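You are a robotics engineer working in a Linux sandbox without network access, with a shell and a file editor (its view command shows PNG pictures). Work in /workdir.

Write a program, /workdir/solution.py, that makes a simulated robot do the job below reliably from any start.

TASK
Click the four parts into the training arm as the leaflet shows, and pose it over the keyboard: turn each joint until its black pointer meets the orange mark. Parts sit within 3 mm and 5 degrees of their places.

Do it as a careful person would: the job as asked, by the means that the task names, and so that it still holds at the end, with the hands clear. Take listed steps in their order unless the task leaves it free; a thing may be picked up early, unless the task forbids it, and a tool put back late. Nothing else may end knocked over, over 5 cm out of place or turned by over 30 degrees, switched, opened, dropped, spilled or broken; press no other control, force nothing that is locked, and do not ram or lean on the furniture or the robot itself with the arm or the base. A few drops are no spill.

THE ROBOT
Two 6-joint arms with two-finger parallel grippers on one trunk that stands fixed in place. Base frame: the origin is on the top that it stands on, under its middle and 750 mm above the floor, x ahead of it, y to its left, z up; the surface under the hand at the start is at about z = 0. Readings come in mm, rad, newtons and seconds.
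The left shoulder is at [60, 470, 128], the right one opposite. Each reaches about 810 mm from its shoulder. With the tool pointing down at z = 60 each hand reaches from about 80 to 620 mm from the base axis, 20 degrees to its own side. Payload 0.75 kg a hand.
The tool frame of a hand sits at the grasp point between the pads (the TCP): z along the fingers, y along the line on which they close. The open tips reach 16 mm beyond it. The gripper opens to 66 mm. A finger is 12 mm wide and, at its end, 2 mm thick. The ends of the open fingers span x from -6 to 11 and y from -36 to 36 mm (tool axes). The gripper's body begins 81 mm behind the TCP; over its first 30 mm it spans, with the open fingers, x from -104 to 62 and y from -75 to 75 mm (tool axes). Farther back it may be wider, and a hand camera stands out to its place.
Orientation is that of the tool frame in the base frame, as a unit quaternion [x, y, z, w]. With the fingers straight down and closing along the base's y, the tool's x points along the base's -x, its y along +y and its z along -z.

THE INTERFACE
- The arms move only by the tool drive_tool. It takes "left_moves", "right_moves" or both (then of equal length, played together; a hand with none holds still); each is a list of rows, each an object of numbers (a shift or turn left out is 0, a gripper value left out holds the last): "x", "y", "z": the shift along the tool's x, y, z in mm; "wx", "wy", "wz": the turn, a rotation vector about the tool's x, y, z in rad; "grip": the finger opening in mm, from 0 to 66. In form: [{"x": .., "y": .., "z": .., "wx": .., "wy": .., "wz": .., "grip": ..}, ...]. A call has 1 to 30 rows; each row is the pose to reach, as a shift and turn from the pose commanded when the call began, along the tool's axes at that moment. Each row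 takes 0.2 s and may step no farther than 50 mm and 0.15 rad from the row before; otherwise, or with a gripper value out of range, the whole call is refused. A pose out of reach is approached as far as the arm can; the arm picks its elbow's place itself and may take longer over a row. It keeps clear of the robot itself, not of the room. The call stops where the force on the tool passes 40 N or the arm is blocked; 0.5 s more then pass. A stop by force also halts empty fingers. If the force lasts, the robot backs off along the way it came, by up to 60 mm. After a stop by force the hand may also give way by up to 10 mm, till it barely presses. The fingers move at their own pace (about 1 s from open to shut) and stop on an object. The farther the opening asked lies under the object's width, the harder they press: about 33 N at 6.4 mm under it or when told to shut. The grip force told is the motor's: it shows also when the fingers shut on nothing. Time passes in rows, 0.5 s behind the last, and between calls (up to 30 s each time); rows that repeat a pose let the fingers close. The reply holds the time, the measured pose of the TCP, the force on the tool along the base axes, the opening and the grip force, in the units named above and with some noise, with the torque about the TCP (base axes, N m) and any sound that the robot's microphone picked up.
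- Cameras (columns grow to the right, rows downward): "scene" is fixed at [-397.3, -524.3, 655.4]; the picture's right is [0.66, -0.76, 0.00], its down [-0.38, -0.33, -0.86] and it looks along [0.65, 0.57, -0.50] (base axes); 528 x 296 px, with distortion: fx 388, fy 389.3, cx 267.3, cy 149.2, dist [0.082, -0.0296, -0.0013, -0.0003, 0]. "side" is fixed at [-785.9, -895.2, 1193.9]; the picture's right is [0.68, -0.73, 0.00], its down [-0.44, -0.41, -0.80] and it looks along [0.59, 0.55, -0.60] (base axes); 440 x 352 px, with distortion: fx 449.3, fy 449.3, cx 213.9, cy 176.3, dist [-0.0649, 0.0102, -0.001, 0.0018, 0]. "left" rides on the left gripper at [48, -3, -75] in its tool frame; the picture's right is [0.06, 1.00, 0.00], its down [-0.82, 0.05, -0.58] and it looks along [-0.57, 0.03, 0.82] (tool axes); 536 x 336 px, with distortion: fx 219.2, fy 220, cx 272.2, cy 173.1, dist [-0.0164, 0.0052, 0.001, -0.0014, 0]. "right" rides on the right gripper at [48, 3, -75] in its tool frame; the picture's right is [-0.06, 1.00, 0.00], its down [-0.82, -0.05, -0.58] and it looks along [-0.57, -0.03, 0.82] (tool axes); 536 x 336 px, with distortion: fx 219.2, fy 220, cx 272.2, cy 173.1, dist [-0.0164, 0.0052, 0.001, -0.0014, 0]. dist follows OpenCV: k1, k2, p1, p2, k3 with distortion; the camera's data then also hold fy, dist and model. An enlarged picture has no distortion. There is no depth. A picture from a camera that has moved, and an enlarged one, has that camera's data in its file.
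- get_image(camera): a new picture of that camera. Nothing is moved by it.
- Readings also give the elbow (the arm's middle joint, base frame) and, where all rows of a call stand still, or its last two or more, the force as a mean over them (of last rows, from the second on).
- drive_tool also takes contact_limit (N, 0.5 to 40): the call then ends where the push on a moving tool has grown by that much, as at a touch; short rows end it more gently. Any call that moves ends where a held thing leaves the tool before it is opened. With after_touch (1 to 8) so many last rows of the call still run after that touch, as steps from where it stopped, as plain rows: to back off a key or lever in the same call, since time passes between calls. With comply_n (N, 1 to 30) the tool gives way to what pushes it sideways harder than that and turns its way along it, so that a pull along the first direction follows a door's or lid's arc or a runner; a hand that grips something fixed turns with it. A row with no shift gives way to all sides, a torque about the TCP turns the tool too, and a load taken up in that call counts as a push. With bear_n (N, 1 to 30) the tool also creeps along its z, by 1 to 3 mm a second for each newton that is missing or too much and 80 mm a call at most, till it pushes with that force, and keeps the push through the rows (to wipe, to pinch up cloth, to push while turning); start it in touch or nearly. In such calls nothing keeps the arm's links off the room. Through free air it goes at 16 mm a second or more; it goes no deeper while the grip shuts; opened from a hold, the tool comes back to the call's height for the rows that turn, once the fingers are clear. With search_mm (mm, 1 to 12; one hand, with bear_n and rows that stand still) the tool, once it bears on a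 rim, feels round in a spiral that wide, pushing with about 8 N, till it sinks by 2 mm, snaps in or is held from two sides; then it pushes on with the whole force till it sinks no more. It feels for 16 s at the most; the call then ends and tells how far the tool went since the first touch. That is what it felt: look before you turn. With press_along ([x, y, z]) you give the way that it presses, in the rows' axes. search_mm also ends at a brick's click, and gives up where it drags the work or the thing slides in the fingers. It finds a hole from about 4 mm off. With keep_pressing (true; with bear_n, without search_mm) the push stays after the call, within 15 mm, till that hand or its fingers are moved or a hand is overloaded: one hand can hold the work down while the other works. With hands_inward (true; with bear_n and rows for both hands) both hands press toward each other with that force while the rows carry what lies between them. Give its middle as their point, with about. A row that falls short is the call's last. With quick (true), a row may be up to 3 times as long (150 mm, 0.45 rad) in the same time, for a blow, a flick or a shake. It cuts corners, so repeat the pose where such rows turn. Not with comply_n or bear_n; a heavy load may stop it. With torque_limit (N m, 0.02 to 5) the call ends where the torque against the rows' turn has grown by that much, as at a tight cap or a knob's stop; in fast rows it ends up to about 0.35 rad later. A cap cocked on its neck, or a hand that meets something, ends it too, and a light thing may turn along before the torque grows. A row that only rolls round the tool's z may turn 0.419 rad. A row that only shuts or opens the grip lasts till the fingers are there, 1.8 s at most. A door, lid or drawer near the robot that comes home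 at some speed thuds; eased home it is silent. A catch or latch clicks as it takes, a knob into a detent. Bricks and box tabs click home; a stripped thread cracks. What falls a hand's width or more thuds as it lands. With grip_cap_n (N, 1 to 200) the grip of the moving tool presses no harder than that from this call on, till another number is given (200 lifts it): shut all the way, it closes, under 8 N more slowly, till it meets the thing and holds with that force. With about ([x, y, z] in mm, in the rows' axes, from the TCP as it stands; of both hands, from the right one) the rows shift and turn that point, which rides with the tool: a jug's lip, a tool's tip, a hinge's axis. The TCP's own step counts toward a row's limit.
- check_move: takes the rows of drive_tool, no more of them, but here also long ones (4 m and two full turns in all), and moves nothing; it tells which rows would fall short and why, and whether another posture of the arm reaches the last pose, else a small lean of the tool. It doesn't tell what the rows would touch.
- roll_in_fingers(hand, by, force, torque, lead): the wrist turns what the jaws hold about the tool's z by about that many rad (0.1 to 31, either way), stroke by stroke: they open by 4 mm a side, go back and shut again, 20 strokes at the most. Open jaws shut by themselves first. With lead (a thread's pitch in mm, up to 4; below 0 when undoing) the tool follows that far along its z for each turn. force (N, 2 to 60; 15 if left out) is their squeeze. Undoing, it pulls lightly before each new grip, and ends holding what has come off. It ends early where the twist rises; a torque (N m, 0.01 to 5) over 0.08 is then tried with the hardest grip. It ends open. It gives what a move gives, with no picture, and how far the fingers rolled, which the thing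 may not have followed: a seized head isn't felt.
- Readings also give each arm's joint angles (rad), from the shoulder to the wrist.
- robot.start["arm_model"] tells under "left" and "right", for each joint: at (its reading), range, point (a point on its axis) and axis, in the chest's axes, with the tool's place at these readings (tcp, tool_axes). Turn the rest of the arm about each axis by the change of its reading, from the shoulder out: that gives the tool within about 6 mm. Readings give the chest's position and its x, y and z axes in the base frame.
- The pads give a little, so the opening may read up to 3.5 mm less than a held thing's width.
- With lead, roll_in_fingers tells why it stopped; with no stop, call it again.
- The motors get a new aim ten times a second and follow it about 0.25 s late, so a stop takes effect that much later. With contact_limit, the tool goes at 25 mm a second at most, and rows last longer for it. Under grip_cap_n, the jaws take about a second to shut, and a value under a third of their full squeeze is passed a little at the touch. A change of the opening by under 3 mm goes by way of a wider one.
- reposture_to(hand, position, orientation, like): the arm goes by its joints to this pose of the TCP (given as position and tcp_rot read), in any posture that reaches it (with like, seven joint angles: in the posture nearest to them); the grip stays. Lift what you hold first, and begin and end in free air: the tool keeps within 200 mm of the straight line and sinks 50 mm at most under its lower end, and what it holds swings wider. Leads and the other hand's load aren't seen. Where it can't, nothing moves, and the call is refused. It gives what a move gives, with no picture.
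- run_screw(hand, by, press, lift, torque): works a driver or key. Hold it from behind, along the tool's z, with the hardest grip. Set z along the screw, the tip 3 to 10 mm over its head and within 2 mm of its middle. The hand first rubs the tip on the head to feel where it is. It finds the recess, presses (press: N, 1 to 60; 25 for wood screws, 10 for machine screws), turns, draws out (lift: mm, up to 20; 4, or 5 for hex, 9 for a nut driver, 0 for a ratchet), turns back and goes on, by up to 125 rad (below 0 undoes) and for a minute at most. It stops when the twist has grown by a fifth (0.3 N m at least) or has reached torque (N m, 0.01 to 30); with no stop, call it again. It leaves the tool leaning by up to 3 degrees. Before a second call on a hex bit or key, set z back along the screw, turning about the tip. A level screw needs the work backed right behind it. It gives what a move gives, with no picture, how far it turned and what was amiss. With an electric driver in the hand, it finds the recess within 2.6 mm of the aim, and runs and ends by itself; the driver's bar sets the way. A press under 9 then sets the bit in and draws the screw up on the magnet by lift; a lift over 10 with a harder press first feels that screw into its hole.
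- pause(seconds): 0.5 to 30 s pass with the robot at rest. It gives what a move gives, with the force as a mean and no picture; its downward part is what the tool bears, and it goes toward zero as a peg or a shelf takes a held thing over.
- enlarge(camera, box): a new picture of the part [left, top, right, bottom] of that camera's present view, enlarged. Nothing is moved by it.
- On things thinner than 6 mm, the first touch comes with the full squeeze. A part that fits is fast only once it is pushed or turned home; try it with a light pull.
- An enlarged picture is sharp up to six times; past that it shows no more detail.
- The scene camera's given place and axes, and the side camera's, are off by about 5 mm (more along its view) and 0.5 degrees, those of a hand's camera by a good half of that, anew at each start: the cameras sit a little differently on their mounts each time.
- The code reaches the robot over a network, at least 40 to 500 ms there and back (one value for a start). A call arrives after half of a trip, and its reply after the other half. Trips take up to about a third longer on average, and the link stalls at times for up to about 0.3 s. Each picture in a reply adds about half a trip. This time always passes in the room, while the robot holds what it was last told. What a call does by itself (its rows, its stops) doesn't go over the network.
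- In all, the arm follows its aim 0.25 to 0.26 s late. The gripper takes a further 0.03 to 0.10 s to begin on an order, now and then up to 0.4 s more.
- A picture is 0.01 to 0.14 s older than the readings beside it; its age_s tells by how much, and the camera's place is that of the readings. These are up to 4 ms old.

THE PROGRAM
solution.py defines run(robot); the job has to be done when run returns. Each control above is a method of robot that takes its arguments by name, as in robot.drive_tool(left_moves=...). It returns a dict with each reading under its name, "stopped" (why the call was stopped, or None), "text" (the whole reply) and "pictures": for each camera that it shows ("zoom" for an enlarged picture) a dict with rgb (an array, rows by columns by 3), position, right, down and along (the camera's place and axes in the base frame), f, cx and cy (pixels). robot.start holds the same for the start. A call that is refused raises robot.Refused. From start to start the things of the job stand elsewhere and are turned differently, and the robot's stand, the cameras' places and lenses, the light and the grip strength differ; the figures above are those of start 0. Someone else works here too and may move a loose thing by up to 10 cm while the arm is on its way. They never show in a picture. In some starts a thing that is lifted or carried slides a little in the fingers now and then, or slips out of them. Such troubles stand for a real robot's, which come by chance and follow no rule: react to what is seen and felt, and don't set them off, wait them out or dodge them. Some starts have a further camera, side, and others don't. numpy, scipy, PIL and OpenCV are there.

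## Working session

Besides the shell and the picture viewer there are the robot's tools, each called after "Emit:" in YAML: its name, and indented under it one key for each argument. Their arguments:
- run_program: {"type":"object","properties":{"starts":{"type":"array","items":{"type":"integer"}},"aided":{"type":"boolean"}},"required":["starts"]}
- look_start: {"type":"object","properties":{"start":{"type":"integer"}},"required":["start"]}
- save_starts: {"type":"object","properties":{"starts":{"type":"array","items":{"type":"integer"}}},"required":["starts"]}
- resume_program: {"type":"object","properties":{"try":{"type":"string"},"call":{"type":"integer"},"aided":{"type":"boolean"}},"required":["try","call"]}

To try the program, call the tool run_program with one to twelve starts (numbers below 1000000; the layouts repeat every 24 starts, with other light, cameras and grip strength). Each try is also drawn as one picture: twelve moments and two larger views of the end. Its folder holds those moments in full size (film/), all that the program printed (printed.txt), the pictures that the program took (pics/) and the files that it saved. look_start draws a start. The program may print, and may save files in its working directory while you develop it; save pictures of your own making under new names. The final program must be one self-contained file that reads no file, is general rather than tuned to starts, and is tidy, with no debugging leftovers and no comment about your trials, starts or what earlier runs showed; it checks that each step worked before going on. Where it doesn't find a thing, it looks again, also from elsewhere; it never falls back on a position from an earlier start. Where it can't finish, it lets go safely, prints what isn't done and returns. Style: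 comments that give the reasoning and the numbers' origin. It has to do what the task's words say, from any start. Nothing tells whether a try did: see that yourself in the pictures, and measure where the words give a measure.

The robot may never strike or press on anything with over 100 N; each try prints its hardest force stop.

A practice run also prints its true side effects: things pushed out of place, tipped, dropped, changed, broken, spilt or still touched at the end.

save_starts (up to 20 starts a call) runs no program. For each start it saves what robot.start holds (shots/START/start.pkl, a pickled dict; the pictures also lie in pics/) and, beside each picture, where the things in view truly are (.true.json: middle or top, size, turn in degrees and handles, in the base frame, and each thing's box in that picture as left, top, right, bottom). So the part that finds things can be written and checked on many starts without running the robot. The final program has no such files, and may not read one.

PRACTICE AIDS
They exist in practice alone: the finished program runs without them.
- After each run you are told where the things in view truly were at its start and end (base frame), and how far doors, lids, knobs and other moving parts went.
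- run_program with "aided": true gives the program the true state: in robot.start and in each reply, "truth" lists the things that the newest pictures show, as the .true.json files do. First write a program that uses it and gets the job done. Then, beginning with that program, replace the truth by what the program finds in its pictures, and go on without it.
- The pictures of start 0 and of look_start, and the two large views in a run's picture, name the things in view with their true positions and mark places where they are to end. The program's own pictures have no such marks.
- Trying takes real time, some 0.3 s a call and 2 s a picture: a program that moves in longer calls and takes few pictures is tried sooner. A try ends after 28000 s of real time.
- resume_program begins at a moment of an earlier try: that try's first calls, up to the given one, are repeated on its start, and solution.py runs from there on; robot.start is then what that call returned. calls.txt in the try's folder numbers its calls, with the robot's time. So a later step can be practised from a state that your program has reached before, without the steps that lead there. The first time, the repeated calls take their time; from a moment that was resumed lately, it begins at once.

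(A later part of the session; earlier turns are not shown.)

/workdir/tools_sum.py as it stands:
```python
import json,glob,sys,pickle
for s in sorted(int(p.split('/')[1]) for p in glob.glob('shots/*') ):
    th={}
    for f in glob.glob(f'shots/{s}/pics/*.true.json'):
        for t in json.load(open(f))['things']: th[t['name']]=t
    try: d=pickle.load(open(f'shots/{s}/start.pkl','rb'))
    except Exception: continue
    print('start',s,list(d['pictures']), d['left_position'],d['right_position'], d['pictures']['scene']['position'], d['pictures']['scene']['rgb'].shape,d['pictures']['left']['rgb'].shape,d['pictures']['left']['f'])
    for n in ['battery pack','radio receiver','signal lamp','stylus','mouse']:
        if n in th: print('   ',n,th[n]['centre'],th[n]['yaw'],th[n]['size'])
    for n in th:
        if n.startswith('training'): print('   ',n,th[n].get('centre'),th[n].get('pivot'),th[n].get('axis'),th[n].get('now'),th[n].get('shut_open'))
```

View /workdir/v/s0.png

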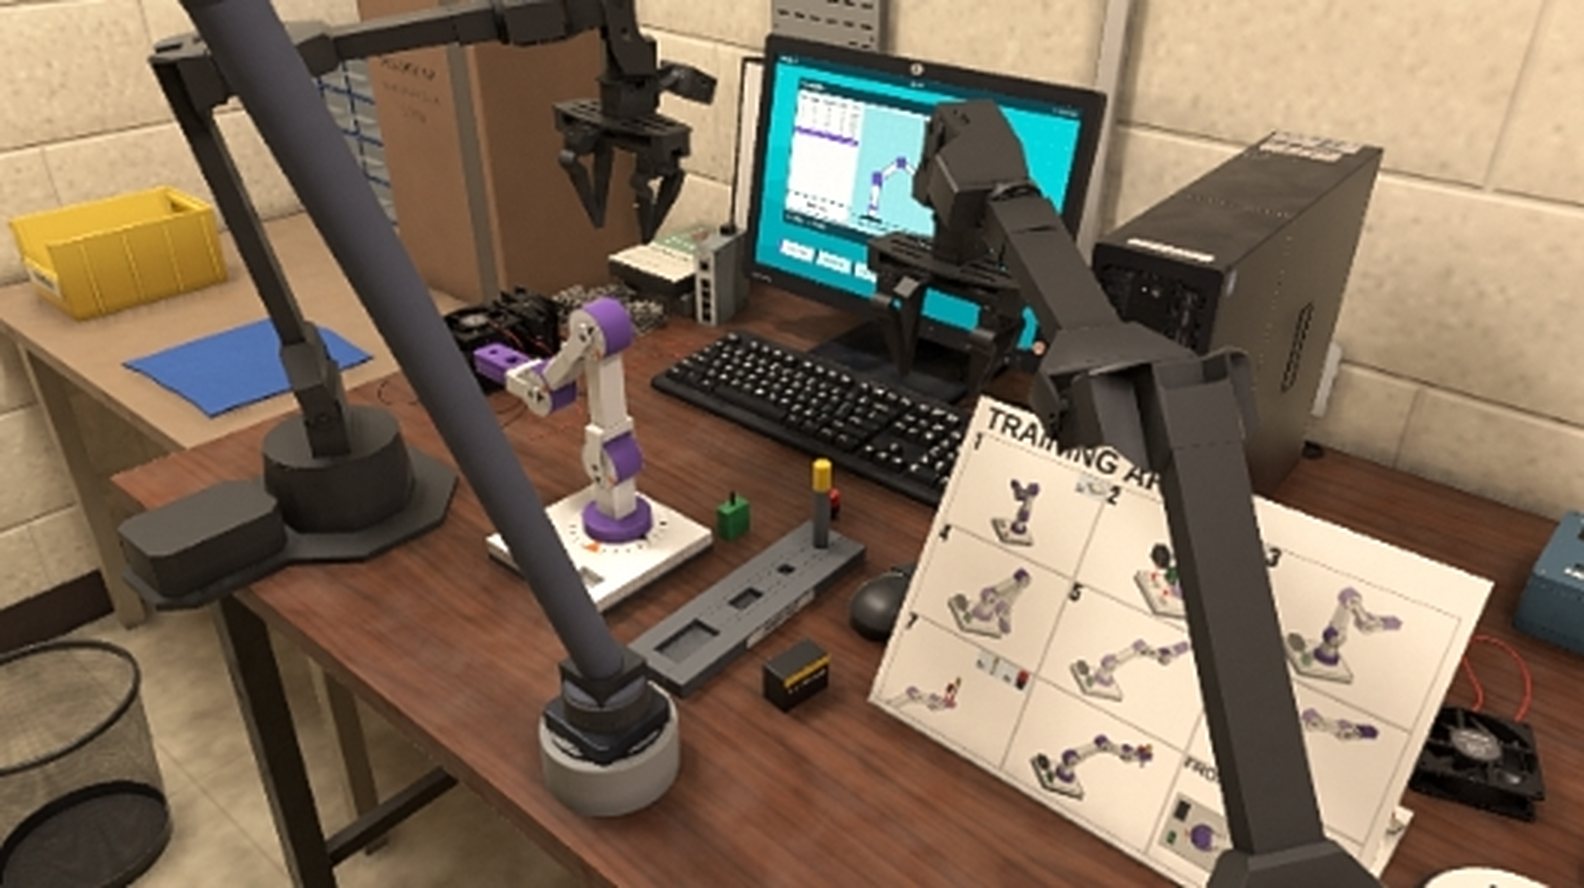

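View /workdir/v/s2.png

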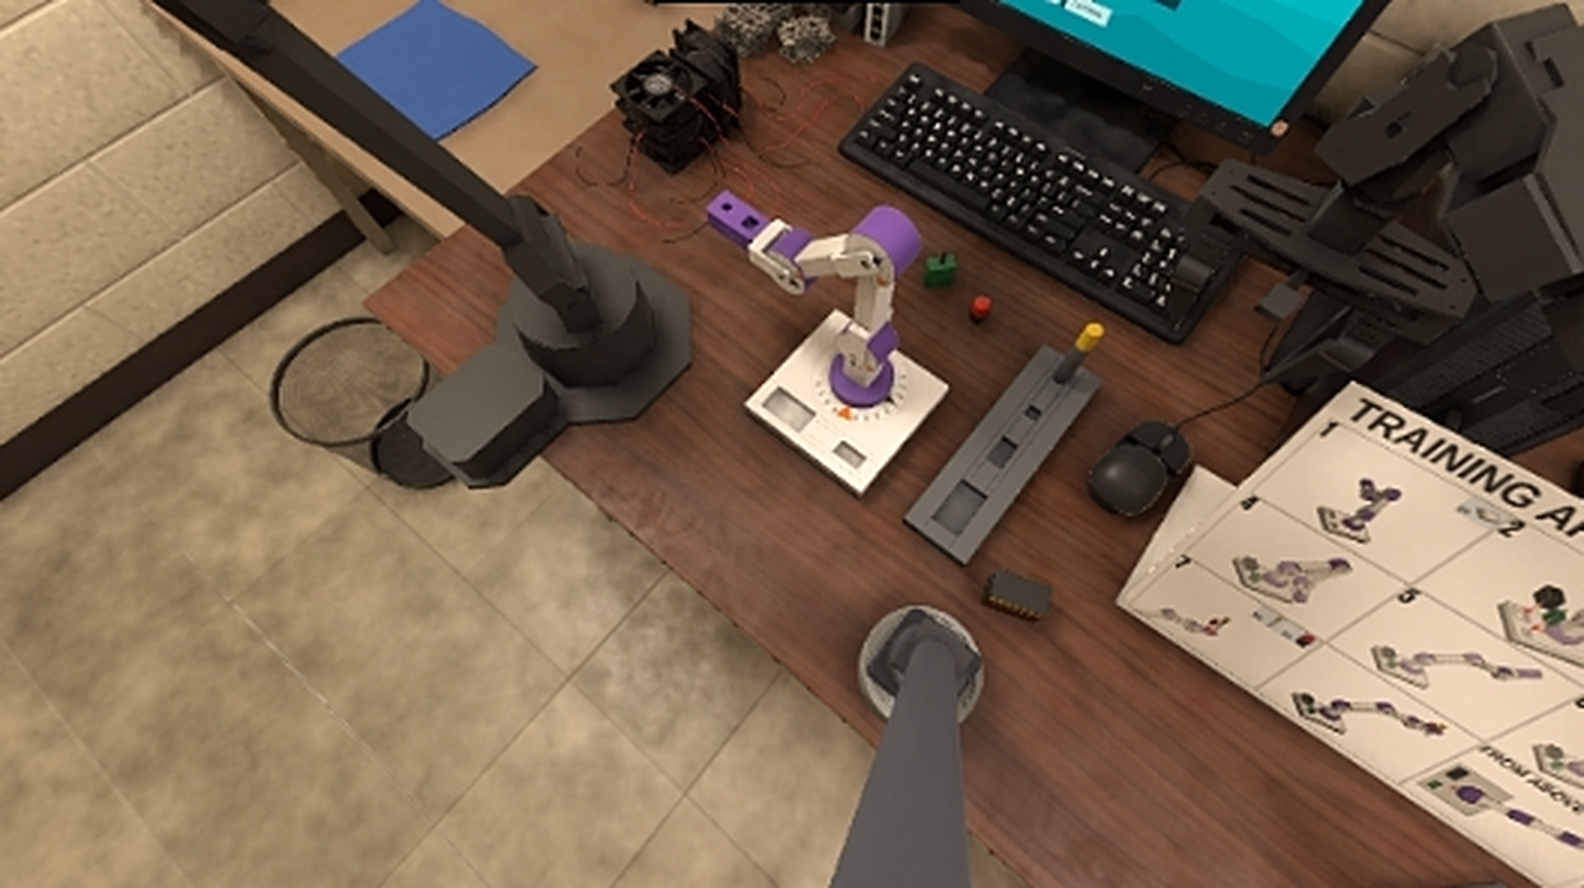

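View /workdir/v/s1.png

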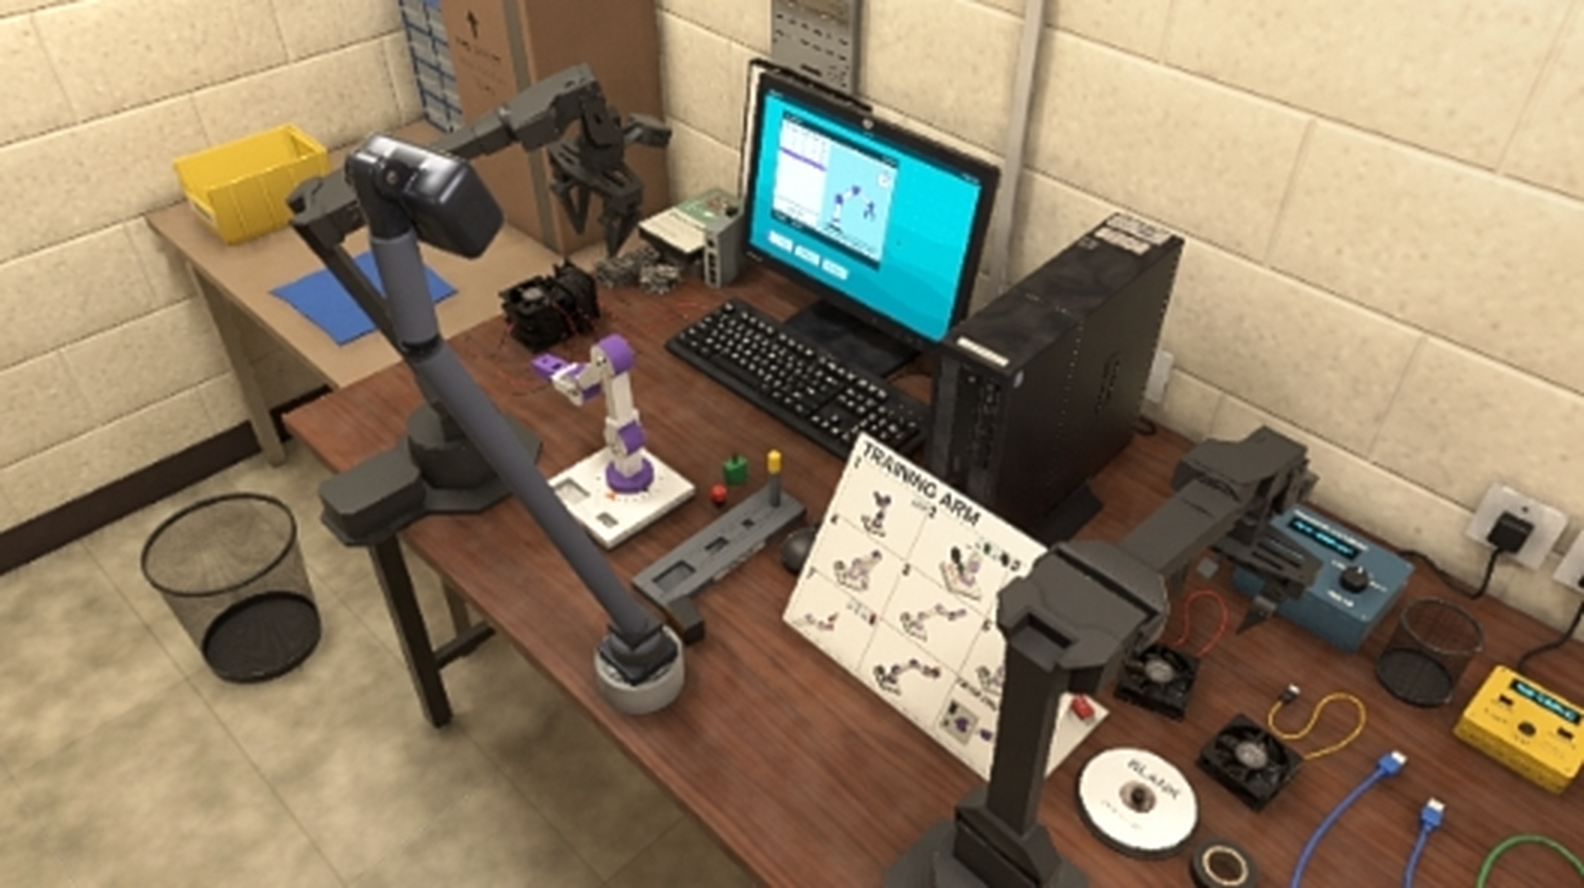

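Emit:
save_starts:
  starts: [12,13,14,15,16,17,18,19,20,21,22,23,28]

```text
shots/12: start.pkl, pics/000_scene.true.json, pics/000_right.true.json, pics/000_left.true.json, pics/000_side.true.json
start 13: the simulator could not run this start; take another
shots/14: start.pkl, pics/000_scene.true.json, pics/000_right.true.json, pics/000_left.true.json, pics/000_side.true.json
shots/15: start.pkl, pics/000_scene.true.json, pics/000_right.true.json, pics/000_left.true.json, pics/000_side.true.json
shots/16: start.pkl, pics/000_scene.true.json, pics/000_right.true.json, pics/000_left.true.json, pics/000_side.true.json
shots/17: start.pkl, pics/000_scene.true.json, pics/000_right.true.json, pics/000_left.true.json, pics/000_side.true.json
shots/18: start.pkl, pics/000_scene.true.json, pics/000_right.true.json, pics/000_left.true.json, pics/000_side.true.json
shots/19: start.pkl, pics/000_scene.true.json, pics/000_right.true.json, pics/000_left.true.json, pics/000_side.true.json
shots/20: start.pkl, pics/000_scene.true.json, pics/000_right.true.json, pics/000_left.true.json, pics/000_side.true.json
shots/21: start.pkl, pics/000_scene.true.json, pics/000_right.true.json, pics/000_left.true.json, pics/000_side.true.json
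shots/22: start.pkl, pics/000_scene.true.json, pics/000_right.true.json, pics/000_left.true.json, pics/000_side.true.json
shots/23: start.pkl, pics/000_scene.true.json, pics/000_right.true.json, pics/000_left.true.json, pics/000_side.true.json
shots/28: start.pkl, pics/000_scene.true.json, pics/000_right.true.json, pics/000_left.true.json, pics/000_side.true.json
```

```bash
cd /workdir; python3 tools_sum.py | grep -v mouse | sed -n '/start 12/,$p' | cut -c1-170; cat > solution.py <<'E'
import numpy as np
from PIL import Image
def run(robot):
    def z(cam,box,name):
        r=robot.enlarge(camera=cam,box=box)
        p=r['pictures']['zoom']
        print(name,p['rgb'].shape,{k:v for k,v in p.items() if k!='rgb'}, r.get('time_s'))
        print(r['text'])
        Image.fromarray(p['rgb']).save(name+'.png')
    z('scene',[255,140,375,260],'leaf_all')
    z('scene',[260,140,320,200],'leaf_a')
    z('scene',[300,150,360,210],'leaf_b')
    z('scene',[255,175,315,235],'leaf_c')
    z('scene',[290,195,350,255],'leaf_d')
    z('scene',[165,105,245,185],'arm')
    z('scene',[250,20,340,110],'mon')
E
```

```text
start 12 ['scene', 'right', 'left', 'side'] [316.0, 310.9, 324.6] [351.2, -33.4, 215.5] [-286.2  559.6  711.3] (296, 528, 3) (336, 536, 3) 219.2
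    battery pack [112.0, -49.0, 18.0] -81.0 [50.0, 28.0, 36.0]
    radio receiver [388.0, 10.0, 25.0] 36.0 [30.0, 16.0, 50.0]
    signal lamp [371.0, 241.0, 16.0] -49.0 [20.0, 20.0, 31.0]
    stylus [330.0, 55.0, 63.0] 0.0 [15.0, 15.0, 86.0]
    training arm elbow [192.0, 274.0, 166.0] [192.0, 210.0, 230.0] [-1.0, 0.0, 0.0] 45.0 [-75.0, 45.0]
    training arm shoulder [192.0, 210.0, 196.0] [192.0, 210.0, 100.0] [-1.0, 0.0, 0.0] 0.0 [-30.0, 75.0]
    training arm wrist [192.0, 348.0, 145.0] [192.0, 295.0, 145.0] [-1.0, 0.0, 0.0] -45.0 [-75.0, 75.0]
start 14 ['scene', 'right', 'left', 'side'] [313.6, 277.7, 281.7] [350.3, -39.2, 215.7] [-262.6 -401.   870.6] (296, 528, 3) (336, 536, 3) 219.2
    battery pack [107.0, -43.0, 14.0] -4.0 [50.0, 28.0, 36.0]
    radio receiver [318.0, 191.0, 25.0] 45.0 [30.0, 16.0, 50.0]
    signal lamp [389.0, 38.0, 16.0] -140.0 [20.0, 20.0, 31.0]
    stylus [320.0, 37.0, 63.0] 0.0 [15.0, 15.0, 86.0]
    training arm shoulder [192.0, 210.0, 196.0] [192.0, 210.0, 100.0] [-1.0, 0.0, 0.0] 0.0 [-30.0, 75.0]
    training arm elbow [192.0, 274.0, 166.0] [192.0, 210.0, 230.0] [-1.0, 0.0, 0.0] 45.0 [-75.0, 45.0]
    training arm wrist [192.0, 348.0, 145.0] [192.0, 295.0, 145.0] [-1.0, 0.0, 0.0] -45.0 [-75.0, 75.0]
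start 15 ['scene', 'right', 'left', 'side'] [331.5, 256.0, 280.6] [338.0, -97.7, 216.2] [-256.2 -636.7  734.6] (296, 528, 3) (336, 536, 3) 219.2
    battery pack [113.0, -106.0, 18.0] -2.0 [50.0, 28.0, 36.0]
    radio receiver [205.0, 52.0, 25.0] 166.0 [30.0, 16.0, 50.0]
    signal lamp [373.0, 150.0, 16.0] 106.0 [20.0, 20.0, 31.0]
    stylus [344.0, -1.0, 63.0] -1.0 [15.0, 15.0, 86.0]
    training arm elbow [192.0, 224.0, 166.0] [192.0, 160.0, 230.0] [-1.0, 0.0, 0.0] 45.0 [-75.0, 45.0]
    training arm shoulder [192.0, 160.0, 196.0] [192.0, 160.0, 100.0] [-1.0, 0.0, 0.0] 0.0 [-30.0, 75.0]
    training arm wrist [192.0, 298.0, 145.0] [192.0, 245.0, 145.0] [-1.0, 0.0, 0.0] -45.0 [-75.0, 75.0]
start 16 ['scene', 'right', 'left', 'side'] [290.9, 202.5, 309.5] [351.3, -52.0, 216.2] [-519.5  638.3 1005.7] (296, 528, 3) (336, 536, 3) 219.2
    battery pack [110.0, -82.0, 18.0] 80.0 [50.0, 28.0, 36.0]
    radio receiver [390.0, 144.0, 25.0] 119.0 [30.0, 16.0, 50.0]
    signal lamp [347.0, 11.0, 16.0] 63.0 [20.0, 20.0, 31.0]
    stylus [318.0, 68.0, 63.0] 0.0 [15.0, 15.0, 86.0]
    training arm shoulder [192.0, 210.0, 196.0] [192.0, 210.0, 100.0] [-1.0, 0.0, 0.0] 0.0 [-30.0, 75.0]
    training arm elbow [192.0, 274.0, 166.0] [192.0, 210.0, 230.0] [-1.0, 0.0, 0.0] 45.0 [-75.0, 45.0]
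    training arm wrist [192.0, 348.0, 145.0] [192.0, 295.0, 145.0] [-1.0, 0.0, 0.0] -45.0 [-75.0, 75.0]
start 17 ['scene', 'right', 'left', 'side'] [272.8, 317.5, 325.7] [394.8, -471.0, 202.2] [-314.2 -792.1  655.4] (296, 528, 3) (336, 536, 3) 219.2
    battery pack [41.0, 96.0, 18.0] 20.0 [50.0, 28.0, 36.0]
    radio receiver [331.0, 199.0, 25.0] 22.0 [30.0, 16.0, 50.0]
    signal lamp [354.0, 132.0, 16.0] 154.0 [20.0, 20.0, 31.0]
    stylus [330.0, 55.0, 63.0] 0.0 [15.0, 15.0, 86.0]
    training arm elbow [192.0, 274.0, 166.0] [192.0, 210.0, 230.0] [-1.0, 0.0, 0.0] 45.0 [-75.0, 45.0]
    training arm shoulder [192.0, 210.0, 196.0] [192.0, 210.0, 100.0] [-1.0, 0.0, 0.0] 0.0 [-30.0, 75.0]
    training arm wrist [192.0, 348.0, 145.0] [192.0, 295.0, 145.0] [-1.0, 0.0, 0.0] -45.0 [-75.0, 75.0]
start 18 ['scene', 'right', 'left', 'side'] [310.9, 280.5, 337.0] [286.5, -13.0, 215.9] [-247.8 -532.3  769. ] (296, 528, 3) (336, 536, 3) 219.2
    battery pack [193.0, -55.0, 18.0] -13.0 [50.0, 28.0, 36.0]
    radio receiver [304.0, 138.0, 25.0] -110.0 [30.0, 16.0, 50.0]
    signal lamp [375.0, 115.0, 16.0] -177.0 [20.0, 20.0, 31.0]
    stylus [296.0, 51.0, 63.0] 2.0 [15.0, 15.0, 86.0]
    training arm shoulder [192.0, 210.0, 196.0] [192.0, 210.0, 100.0] [-1.0, 0.0, 0.0] 0.0 [-30.0, 75.0]
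    training arm elbow [192.0, 274.0, 166.0] [192.0, 210.0, 230.0] [-1.0, 0.0, 0.0] 45.0 [-75.0, 45.0]
    training arm wrist [192.0, 348.0, 145.0] [192.0, 295.0, 145.0] [-1.0, 0.0, 0.0] -45.0 [-75.0, 75.0]
start 19 ['scene', 'right', 'left', 'side'] [376.8, 438.5, 243.2] [286.8, -13.1, 215.6] [-131.  -551.6  911.5] (296, 528, 3) (336, 536, 3) 219.2
    battery pack [99.0, -36.0, 18.0] -34.0 [50.0, 28.0, 36.0]
    radio receiver [295.0, 136.0, 25.0] 123.0 [30.0, 16.0, 50.0]
    signal lamp [340.0, 147.0, 16.0] 169.0 [20.0, 20.0, 31.0]
    stylus [315.0, 57.0, 63.0] -1.0 [15.0, 15.0, 86.0]
    training arm wrist [192.0, 348.0, 145.0] [192.0, 295.0, 145.0] [-1.0, 0.0, 0.0] -45.0 [-75.0, 75.0]
    training arm shoulder [192.0, 210.0, 196.0] [192.0, 210.0, 100.0] [-1.0, 0.0, 0.0] 0.0 [-30.0, 75.0]
start 20 ['scene', 'right', 'left', 'side'] [339.3, 245.3, 260.6] [333.4, -110.7, 216.7] [-271.5 -533.   801.4] (296, 528, 3) (336, 536, 3) 219.2
    battery pack [177.0, 22.0, 25.0] -2.0 [50.0, 28.0, 36.0]
    radio receiver [300.0, 123.0, 25.0] 7.0 [30.0, 16.0, 50.0]
    signal lamp [206.0, -100.0, 16.0] 55.0 [20.0, 20.0, 31.0]
    stylus [359.0, 15.0, 63.0] -2.0 [15.0, 15.0, 86.0]
    training arm elbow [192.0, 224.0, 166.0] [192.0, 160.0, 230.0] [-1.0, 0.0, 0.0] 45.0 [-75.0, 45.0]
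    training arm shoulder [192.0, 160.0, 196.0] [192.0, 160.0, 100.0] [-1.0, 0.0, 0.0] 0.0 [-30.0, 75.0]
    training arm wrist [192.0, 298.0, 145.0] [192.0, 245.0, 145.0] [-1.0, 0.0, 0.0] -45.0 [-75.0, 75.0]
start 21 ['scene', 'right', 'left', 'side'] [318.6, 271.8, 303.9] [350.3, -40.2, 215.4] [-213.1 -429.7  873.7] (296, 528, 3) (336, 536, 3) 219.2
    battery pack [195.0, -35.0, 18.0] -91.0 [50.0, 28.0, 36.0]
    radio receiver [222.0, 52.0, 32.0] 12.0 [30.0, 16.0, 50.0]
    signal lamp [272.0, 4.0, 10.0] 5.0 [20.0, 20.0, 31.0]
    stylus [328.0, 74.0, 63.0] 12.0 [15.0, 15.0, 86.0]
    training arm shoulder [192.0, 210.0, 196.0] [192.0, 210.0, 100.0] [-1.0, 0.0, 0.0] 0.0 [-30.0, 75.0]
    training arm elbow [192.0, 274.0, 166.0] [192.0, 210.0, 230.0] [-1.0, 0.0, 0.0] 45.0 [-75.0, 45.0]
    training arm wrist [192.0, 348.0, 145.0] [192.0, 295.0, 145.0] [-1.0, 0.0, 0.0] -45.0 [-75.0, 75.0]
start 22 ['scene', 'right', 'left', 'side'] [290.7, 444.2, 276.4] [396.0, -470.5, 268.7] [-475.5 -671.3 1155.9] (296, 528, 3) (336, 536, 3) 219.2
    battery pack [146.0, -7.0, 18.0] -103.0 [50.0, 28.0, 36.0]
    radio receiver [288.0, 229.0, 25.0] 5.0 [30.0, 16.0, 50.0]
    signal lamp [270.0, 60.0, 16.0] 17.0 [20.0, 20.0, 31.0]
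    stylus [330.0, 105.0, 63.0] 0.0 [15.0, 15.0, 86.0]
    training arm wrist [191.0, 399.0, 132.0] [192.0, 346.0, 141.0] [-1.0, 0.0, 0.0] -37.5 [-75.0, 75.0]
    training arm elbow [192.0, 326.0, 163.0] [192.0, 265.0, 230.0] [-1.0, 0.0, 0.0] 45.0 [-75.0, 45.0]
    training arm shoulder [192.0, 264.0, 196.0] [192.0, 260.0, 100.0] [-1.0, 0.0, 0.0] 2.5 [-30.0, 75.0]
start 23 ['scene', 'right', 'left', 'side'] [356.0, 298.5, 257.0] [352.2, -31.0, 215.3] [-99.8  30.3 644.1] (296, 528, 3) (336, 536, 3) 219.2
    battery pack [146.0, -7.0, 25.0] -2.0 [50.0, 28.0, 36.0]
    radio receiver [274.0, 111.0, 25.0] 95.0 [30.0, 16.0, 50.0]
    signal lamp [387.0, 116.0, 16.0] -177.0 [20.0, 20.0, 31.0]
    stylus [328.0, -12.0, 63.0] -2.0 [15.0, 15.0, 86.0]
    training arm wrist [192.0, 298.0, 145.0] [192.0, 245.0, 145.0] [-1.0, 0.0, 0.0] -45.0 [-75.0, 75.0]
    training arm elbow [192.0, 224.0, 166.0] [192.0, 160.0, 230.0] [-1.0, 0.0, 0.0] 45.0 [-75.0, 45.0]
    training arm shoulder [192.0, 160.0, 196.0] [192.0, 160.0, 100.0] [-1.0, 0.0, 0.0] 0.0 [-30.0, 75.0]
start 28 ['scene', 'right', 'left', 'side'] [270.6, 229.9, 331.9] [350.8, -37.1, 215.5] [-170.7 -568.9  777.9] (296, 528, 3) (336, 536, 3) 219.2
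    battery pack [191.0, -65.0, 18.0] -166.0 [50.0, 28.0, 36.0]
    radio receiver [386.0, 176.0, 25.0] -140.0 [30.0, 16.0, 50.0]
    signal lamp [279.0, 171.0, 16.0] -91.0 [20.0, 20.0, 31.0]
    stylus [326.0, 38.0, 63.0] -4.0 [15.0, 15.0, 86.0]
    training arm shoulder [192.0, 210.0, 196.0] [192.0, 210.0, 100.0] [-1.0, 0.0, 0.0] 0.0 [-30.0, 75.0]
    training arm elbow [192.0, 274.0, 166.0] [192.0, 210.0, 230.0] [-1.0, 0.0, 0.0] 45.0 [-75.0, 45.0]
    training arm wrist [192.0, 348.0, 145.0] [192.0, 295.0, 145.0] [-1.0, 0.0, 0.0] -45.0 [-75.0, 75.0]
```

Emit:
run_program:
  starts: [1]

```text
start 1: the program ran to its end; ended at 2 s after 7 calls; force stops 0; side effects: none; picture: runs/004_start1/film.png
truly, at the start (base frame, mm): battery pack middle [85.0, 19.0, 18.0], turned 80.0 degrees; radio receiver middle [311.0, 175.0, 25.0], turned 167.0 degrees; signal lamp middle [261.0, 154.0, 16.0], turned -104.0 degrees; stylus middle [306.0, 90.0, 63.0], turned 1.0 degrees; training arm elbow middle [192.0, 326.0, 163.0], turned to 45.0 degrees (shut -75.0, open 45.0); training arm shoulder middle [192.0, 264.0, 196.0], turned to 2.5 degrees (shut -30.0, open 75.0); twenty-four volt fan middle [425.0, -430.0, 13.0], turned -71.0 degrees; twenty-four volt fan rotor middle [425.0, -430.0, 11.0], turned to -0.0 degrees (shut 0.0, open 360.0); training arm wrist middle [192.0, 398.0, 132.0], turned to -36.9 degrees (shut -75.0, open 75.0); twelve volt fan middle [398.0, -560.0, 13.0], turned -94.0 degrees; twelve volt fan rotor middle [398.0, -560.0, 11.0], turned to -0.0 degrees (shut 0.0, open 360.0); usb stick middle [330.0, -391.0, 8.0], turned -22.0 degrees; blank disc middle [275.0, -500.0, 10.0], turned -90.0 degrees; disc holder middle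 [275.0, -500.0, 10.0], turned -90.0 degrees; twelve volt fan plug middle [517.0, -546.0, 5.0], turned -94.0 degrees; usb stick middle [278.0, -370.0, 8.0], turned -114.0 degrees
truly, at the end (base frame, mm): battery pack middle [85.0, 19.0, 18.0], turned 80.0 degrees; radio receiver middle [311.0, 175.0, 25.0], turned 167.0 degrees; signal lamp middle [261.0, 154.0, 16.0], turned -104.0 degrees; stylus middle [306.0, 90.0, 63.0], turned 1.0 degrees; training arm elbow middle [192.0, 326.0, 163.0], turned to 45.0 degrees (shut -75.0, open 45.0); training arm shoulder middle [192.0, 264.0, 196.0], turned to 2.5 degrees (shut -30.0, open 75.0); twenty-four volt fan middle [425.0, -430.0, 13.0], turned -71.0 degrees; twenty-four volt fan rotor middle [425.0, -430.0, 11.0], turned to -0.0 degrees (shut 0.0, open 360.0); training arm wrist middle [192.0, 398.0, 132.0], turned to -36.9 degrees (shut -75.0, open 75.0); twelve volt fan middle [398.0, -560.0, 13.0], turned -94.0 degrees; twelve volt fan rotor middle [398.0, -560.0, 11.0], turned to -0.0 degrees (shut 0.0, open 360.0); usb stick middle [330.0, -391.0, 8.0], turned -22.0 degrees; blank disc middle [275.0, -500.0, 10.0], turned -90.0 degrees; disc holder middle [275.0, -500.0, 10.0], turned -90.0 degrees; twelve volt fan plug middle [517.0, -546.0, 5.0], turned -94.0 degrees; usb stick middle [278.0, -370.0, 8.0], turned -114.0 degrees
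truly, parts that move: training arm elbow turns from -75 (shut) to 45 (open) degrees: 45 at the start, 45 to 45 on the way, 45 at the end; training arm shoulder turns from -30 (shut) to 75 (open) degrees: 2.5 at the start, 2.5 to 2.5 on the way, 2.5 at the end; twenty-four volt fan rotor turns from 0 (shut) to 360 (open) degrees: -0 at the start, -0 to -0 on the way, -0 at the end; training arm wrist turns from -75 (shut) to 75 (open) degrees: -36.9 at the start, -36.9 to -36.9 on the way, -36.9 at the end; twelve volt fan rotor turns from 0 (shut) to 360 (open) degrees: -0 at the start, -0 to -0 on the way, -0 at the end
leaf_all (296, 528, 3) {'position': array([-484.5, -744.4, 1128.9]), 'right': array([ 0.6977, -0.7164,  0.    ]), 'down': array([-0.4739, -0.4616, -0.7499]), 'along': array([ 0.5372,  0.5232, -0.6615]), 'f': 965.6, 'cx': 146.0, 'cy': 22.8, 'age_s': 0.042} None
2.49 times; it has an f, cx and cy of its own
leaf_a (296, 528, 3) {'position': array([-484.5, -744.4, 1128.9]), 'right': array([ 0.6977, -0.7164,  0.    ]), 'down': array([-0.4739, -0.4616, -0.7499]), 'along': array([ 0.5372,  0.5232, -0.6615]), 'f': 1922.3, 'cx': 151.6, 'cy': 45.4, 'age_s': 0.043} None
4.95 times; it has an f, cx and cy of its own
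leaf_b (296, 528, 3) {'position': array([-484.5, -744.4, 1128.9]), 'right': array([ 0.6977, -0.7164,  0.    ]), 'down': array([-0.4739, -0.4616, -0.7499]), 'along': array([ 0.5372,  0.5232, -0.6615]), 'f': 1924.9, 'cx': -46.0, 'cy': -4.0, 'age_s': 0.021} None
4.96 times; it has an f, cx and cy of its own
leaf_c (296, 528, 3) {'position': array([-484.5, -744.4, 1128.9]), 'right': array([ 0.6977, -0.7164,  0.    ]), 'down': array([-0.4739, -0.4616, -0.7499]), 'along': array([ 0.5372,  0.5232, -0.6615]), 'f': 1930.0, 'cx': 175.9, 'cy': -127.9, 'age_s': 0.033} None
4.97 times; it has an f, cx and cy of its own
leaf_d (296, 528, 3) {'position': array([-484.5, -744.4, 1128.9]), 'right': array([ 0.6977, -0.7164,  0.    ]), 'down': array([-0.4739, -0.4616, -0.7499]), 'along': array([ 0.5372,  0.5232, -0.6615]), 'f': 1932.6, 'cx': 2.5, 'cy': -226.8, 'age_s': 0.034} None
4.98 times; it has an f, cx and cy of its own
arm (296, 528, 3) {'position': array([-484.5, -744.4, 1128.9]), 'right': array([ 0.6977, -0.7164,  0.    ]), 'down': array([-0.4739, -0.4616, -0.7499]), 'along': array([ 0.5372,  0.5232, -0.6615]), 'f': 1442.7, 'cx': 494.3, 'cy': 163.5, 'age_s': 0.022} None
3.72 times; it has an f, cx and cy of its own
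mon (296, 528, 3) {'position': array([-484.5, -744.4, 1128.9]), 'right': array([ 0.6977, -0.7164,  0.    ]), 'down': array([-0.4739, -0.4616, -0.7499]), 'along': array([ 0.5372,  0.5232, -0.6615]), 'f': 1297.1, 'cx': 171.7, 'cy': 426.1, 'age_s': 0.043} None
3.34 times; it has an f, cx and cy of its own
```

```bash
cd /workdir; ls -R runs/004_start1 | head -60; python3 -c "
from PIL import Image
import glob
d='runs/004_start1/'
fs=[glob.glob(d+'**/'+n+'.png',recursive=True)[0] for n in ['leaf_a','leaf_b','leaf_c','leaf_d','arm','mon']]
W=Image.new('RGB',(528*3,296*2*3//2*3//2*1))
W=Image.new('RGB',(792*2,444*3))
for i,f in enumerate(fs): W.paste(Image.open(f).resize((792,444),Image.LANCZOS),((i%2)*792,(i//2)*444))
W.save('v/a.png')
"
```

```text
runs/004_start1:
arm.png
calls.txt
film
film.png
leaf_a.png
leaf_all.png
leaf_b.png
leaf_c.png
leaf_d.png
mon.png
pics
printed.txt
solution.py

runs/004_start1/film:
00_0s.png
01_0s.png
02_0s.png
03_0s.png
04_0s.png
05_0s.png
06_2s.png
07_2s.png
08_2s.png
09_2s.png
10_2s.png
11_2s.png

runs/004_start1/pics:
000_left.json
000_left.png
000_right.json
000_right.png
000_scene.json
000_scene.png
000_side.json
000_side.png
001_zoom.json
001_zoom.png
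002_zoom.json
002_zoom.png
003_zoom.json
003_zoom.png
004_zoom.json
004_zoom.png
005_zoom.json
005_zoom.png
006_zoom.json
006_zoom.png
007_zoom.json
007_zoom.png
```

View /workdir/v/a.png

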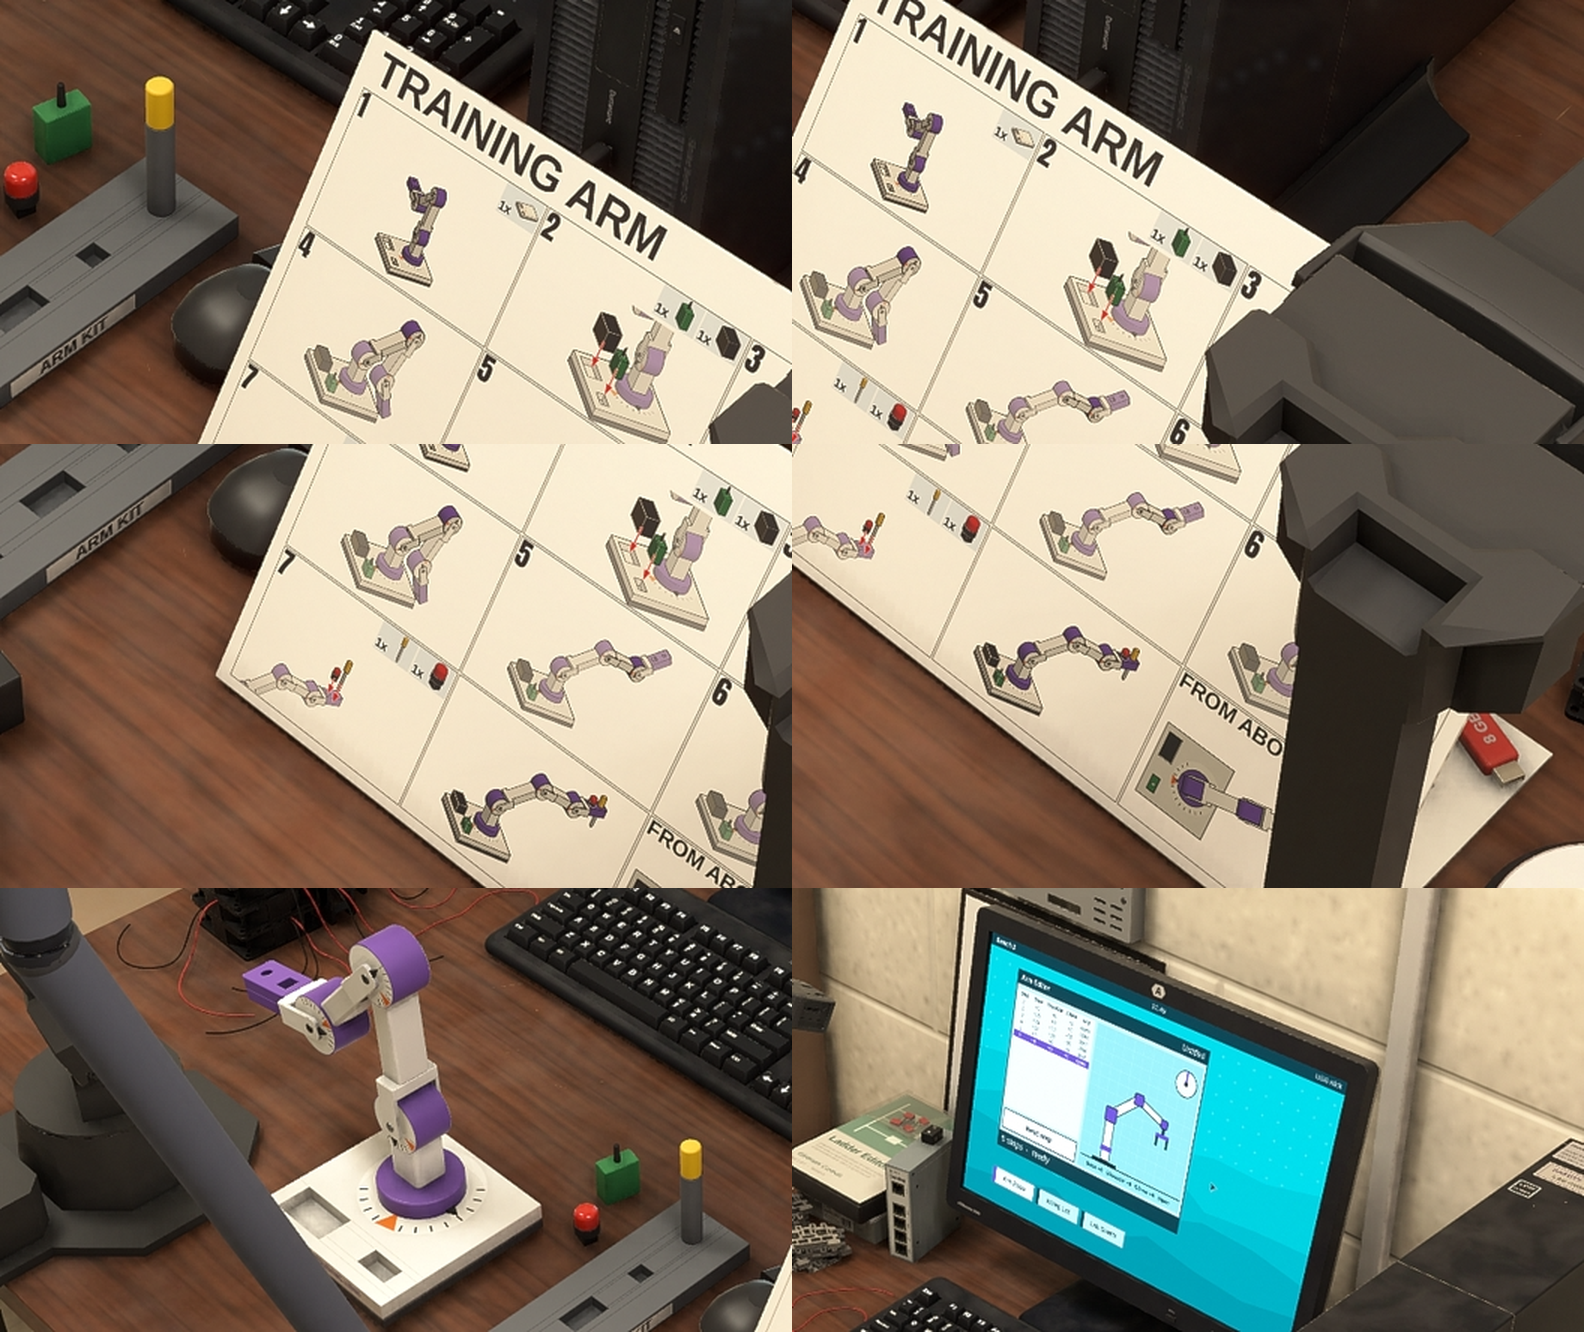

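```bash
cd /workdir; cat > solution.py <<'E'
import numpy as np
from PIL import Image
def run(robot):
    P=robot.start['pictures']['scene']
    def px(X):
        d=np.array(X)-P['position']; z=d@P['along']
        return P['cx']+P['f']*(d@P['right'])/z, P['cy']+P['f']*(d@P['down'])/z
    def z(cam,box,name):
        try: r=robot.enlarge(camera=cam,box=[float(b) for b in box])
        except robot.Refused as e: print(name,e); return
        p=r['pictures']['zoom']
        Image.fromarray(p['rgb']).save(name+'.png')
    # right arm away
    r=robot.reposture_to(hand='right',position=[300,-640,300],orientation=[0,1,0,0])
    print(r['text'])
    r=robot.get_image(camera='scene'); print(r['text'], r.keys())
    Image.fromarray(r['pictures']['scene']['rgb']).save('full.png')
    for i,(u,v) in enumerate([(338,168),(388,185),(442,205),(328,200),(375,222),(435,243),(312,230),(362,255),(420,275)]):
        z('scene',[u-44,v-25,u+44,v+25],'p%d'%i)
E
cat > mont.py <<'E'
import sys,glob
from PIL import Image, ImageDraw
# usage: mont.py out cols scale files...
out,cols,sc=sys.argv[1],int(sys.argv[2]),float(sys.argv[3])
fs=sys.argv[4:]
ims=[Image.open(f).convert('RGB') for f in fs]
w=int(max(i.width for i in ims)*sc);h=int(max(i.height for i in ims)*sc)
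W=Image.new('RGB',(w*cols,h*((len(ims)+cols-1)//cols)))
for k,(im,f) in enumerate(zip(ims,fs)):
    im=im.resize((int(im.width*sc),int(im.height*sc)),Image.LANCZOS)
    ImageDraw.Draw(im).text((2,2),f.split('/')[-1][:-4],fill=(0,255,0))
    W.paste(im,((k%cols)*w,(k//cols)*h))
W.save(out)
E
```

```text
(no output)
```

Emit:
run_program:
  starts: [0]

```text
start 0: the program ran to its end; ended at 7 s after 11 calls; force stops 0; side effects: marker was pushed out of place; fanv plug was pushed out of place; tower was pushed out of place; fanv lead was pushed out of place; tower is still touched; picture: runs/005_start0/film.png
truly, at the start (base frame, mm): battery pack middle [152.0, -51.0, 18.0], turned -7.0 degrees; radio receiver middle [282.0, 144.0, 25.0], turned 177.0 degrees; signal lamp middle [366.0, 90.0, 16.0], turned 40.0 degrees; stylus middle [307.0, 53.0, 63.0], turned 2.0 degrees; usb stick middle [372.0, -192.0, 154.0], turned -177.0 degrees; training arm elbow middle [192.0, 274.0, 166.0], turned to 45.0 degrees (shut -75.0, open 45.0); training arm wrist middle [192.0, 348.0, 145.0], turned to -45.0 degrees (shut -75.0, open 75.0); training arm shoulder middle [192.0, 210.0, 196.0], turned to 0.0 degrees (shut -30.0, open 75.0); left mouse button middle [322.0, -44.0, 23.0], slid to -0.0 (shut 0.0, open 1.0); scroll wheel middle [325.0, -59.0, 22.0], turned to -0.0 degrees (shut 0.0, open 360.0); right mouse button middle [318.0, -73.0, 23.0], slid to -0.0 (shut 0.0, open 1.0); disc tray middle [451.0, -214.0, 262.0], slid to 0.0 (shut 0.0, open 130.0); mouse middle [295.0, -55.0, 18.0], turned -98.0 degrees; keypad point key middle [469.0, 21.0, 20.0], slid to -0.0 (shut 0.0, open 4.0); keypad enter key middle [479.0, 2.0, 21.0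], slid to -0.0 (shut 0.0, open 4.0); keypad zero key middle [468.0, 49.0, 20.0], slid to -0.0 (shut 0.0, open 4.0)
truly, at the end (base frame, mm): battery pack middle [152.0, -51.0, 18.0], turned -7.0 degrees; radio receiver middle [282.0, 144.0, 25.0], turned 177.0 degrees; signal lamp middle [366.0, 90.0, 16.0], turned 40.0 degrees; stylus middle [307.0, 53.0, 63.0], turned 2.0 degrees; video plug middle [515.0, -128.0, 250.0], turned -46.0 degrees; keyboard plug middle [515.0, -128.0, 200.0], turned -69.0 degrees; mouse plug middle [515.0, -128.0, 175.0], turned -66.0 degrees; training arm elbow middle [192.0, 274.0, 166.0], turned to 45.0 degrees (shut -75.0, open 45.0); training arm wrist middle [192.0, 348.0, 145.0], turned to -45.0 degrees (shut -75.0, open 75.0); training arm shoulder middle [192.0, 210.0, 196.0], turned to 0.0 degrees (shut -30.0, open 75.0); computer middle [549.0, -315.0, 173.0], turned 3.0 degrees; training arm turret middle [192.0, 210.0, 68.0], turned to 90.0 degrees (shut -45.0, open 135.0); right mouse button middle [318.0, -73.0, 23.0], slid to -0.0 (shut 0.0, open 1.0); mouse cord middle [536.0, -69.0, 36.0]; training arm leaflet middle [265.0, -285.0, 115.0], turned -90.0 degrees; left mouse button middle [322.0, -44.0, 23.0], slid to -0.0 (shut 0.0, open 1.0)
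truly, parts that move: training arm elbow turns from -75 (shut) to 45 (open) degrees: 45 at the start, 45 to 45 on the way, 45 at the end; training arm wrist turns from -75 (shut) to 75 (open) degrees: -45 at the start, -45 to -45 on the way, -45 at the end; training arm shoulder turns from -30 (shut) to 75 (open) degrees: 0 at the start, 0 to 0 on the way, 0 at the end; left mouse button slides from 0 (shut) to 1 (open) mm: -0 at the start, -0 to -0 on the way, -0 at the end; scroll wheel turns from 0 (shut) to 360 (open) degrees: -0 at the start, -0 to -0 on the way, -0 at the end; right mouse button slides from 0 (shut) to 1 (open) mm: -0 at the start, -0 to -0 on the way, -0 at the end; disc tray slides from 0 (shut) to 130 (open) mm: 0 at the start, 0 to 0 on the way, 0 at the end; keypad point key slides from 0 (shut) to 4 (open) mm: -0 at the start, -0 to -0 on the way, -0 at the end
time_s: 1.8
left_position: [321.2, 319.3, 270.6]
left_tcp_rot: [0.002, 1.0, 0.004, -0.007]
left_ft_force: [0.9, 0.7, 0.6]
left_moment: [-0.02, -0.01, 0.01]
left_grip_width: 65.8
left_grasp_force: 0.2
left_joint angles: [0.524, -0.175, 0.0, 1.623, -0.002, 1.71, 0.52]
left_elbow: [66.1, 465.7, 431.3]
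right_position: [428.4, -190.7, 255.0]
right_tcp_rot: [-0.062, 0.998, 0.004, -0.019]
right_ft_force: [-5.8, 3.4, -3.2]
right_moment: [-0.49, -0.18, 0.08]
right_grip_width: 66.2
right_grasp_force: 0.0
right_joint angles: [0.637, 0.429, 0.0, 0.876, 0.03, 1.864, 0.52]
right_elbow: [201.1, -362.7, 376.8]
chest position: [-0.0, -0.1, 127.7]
chest axes: [[1.0, -0.0007, 0.0], [0.0007, 1.0, -0.0001], [0.0, 0.0001, 1.0]]
stops so far: 1
stopped (right hand): the arm was blocked (hand on something outside); the commanded pose is now the measured one
taken dict_keys(['stopped', 'text', 'taken', 'pictures'])
p8 300.0 is not a number from 0 to 296
```

```bash
cd /workdir; python3 mont.py v/a.png 3 1 runs/005_start0/p[0-7].png runs/005_start0/full.png
```

```text
(no output)
```

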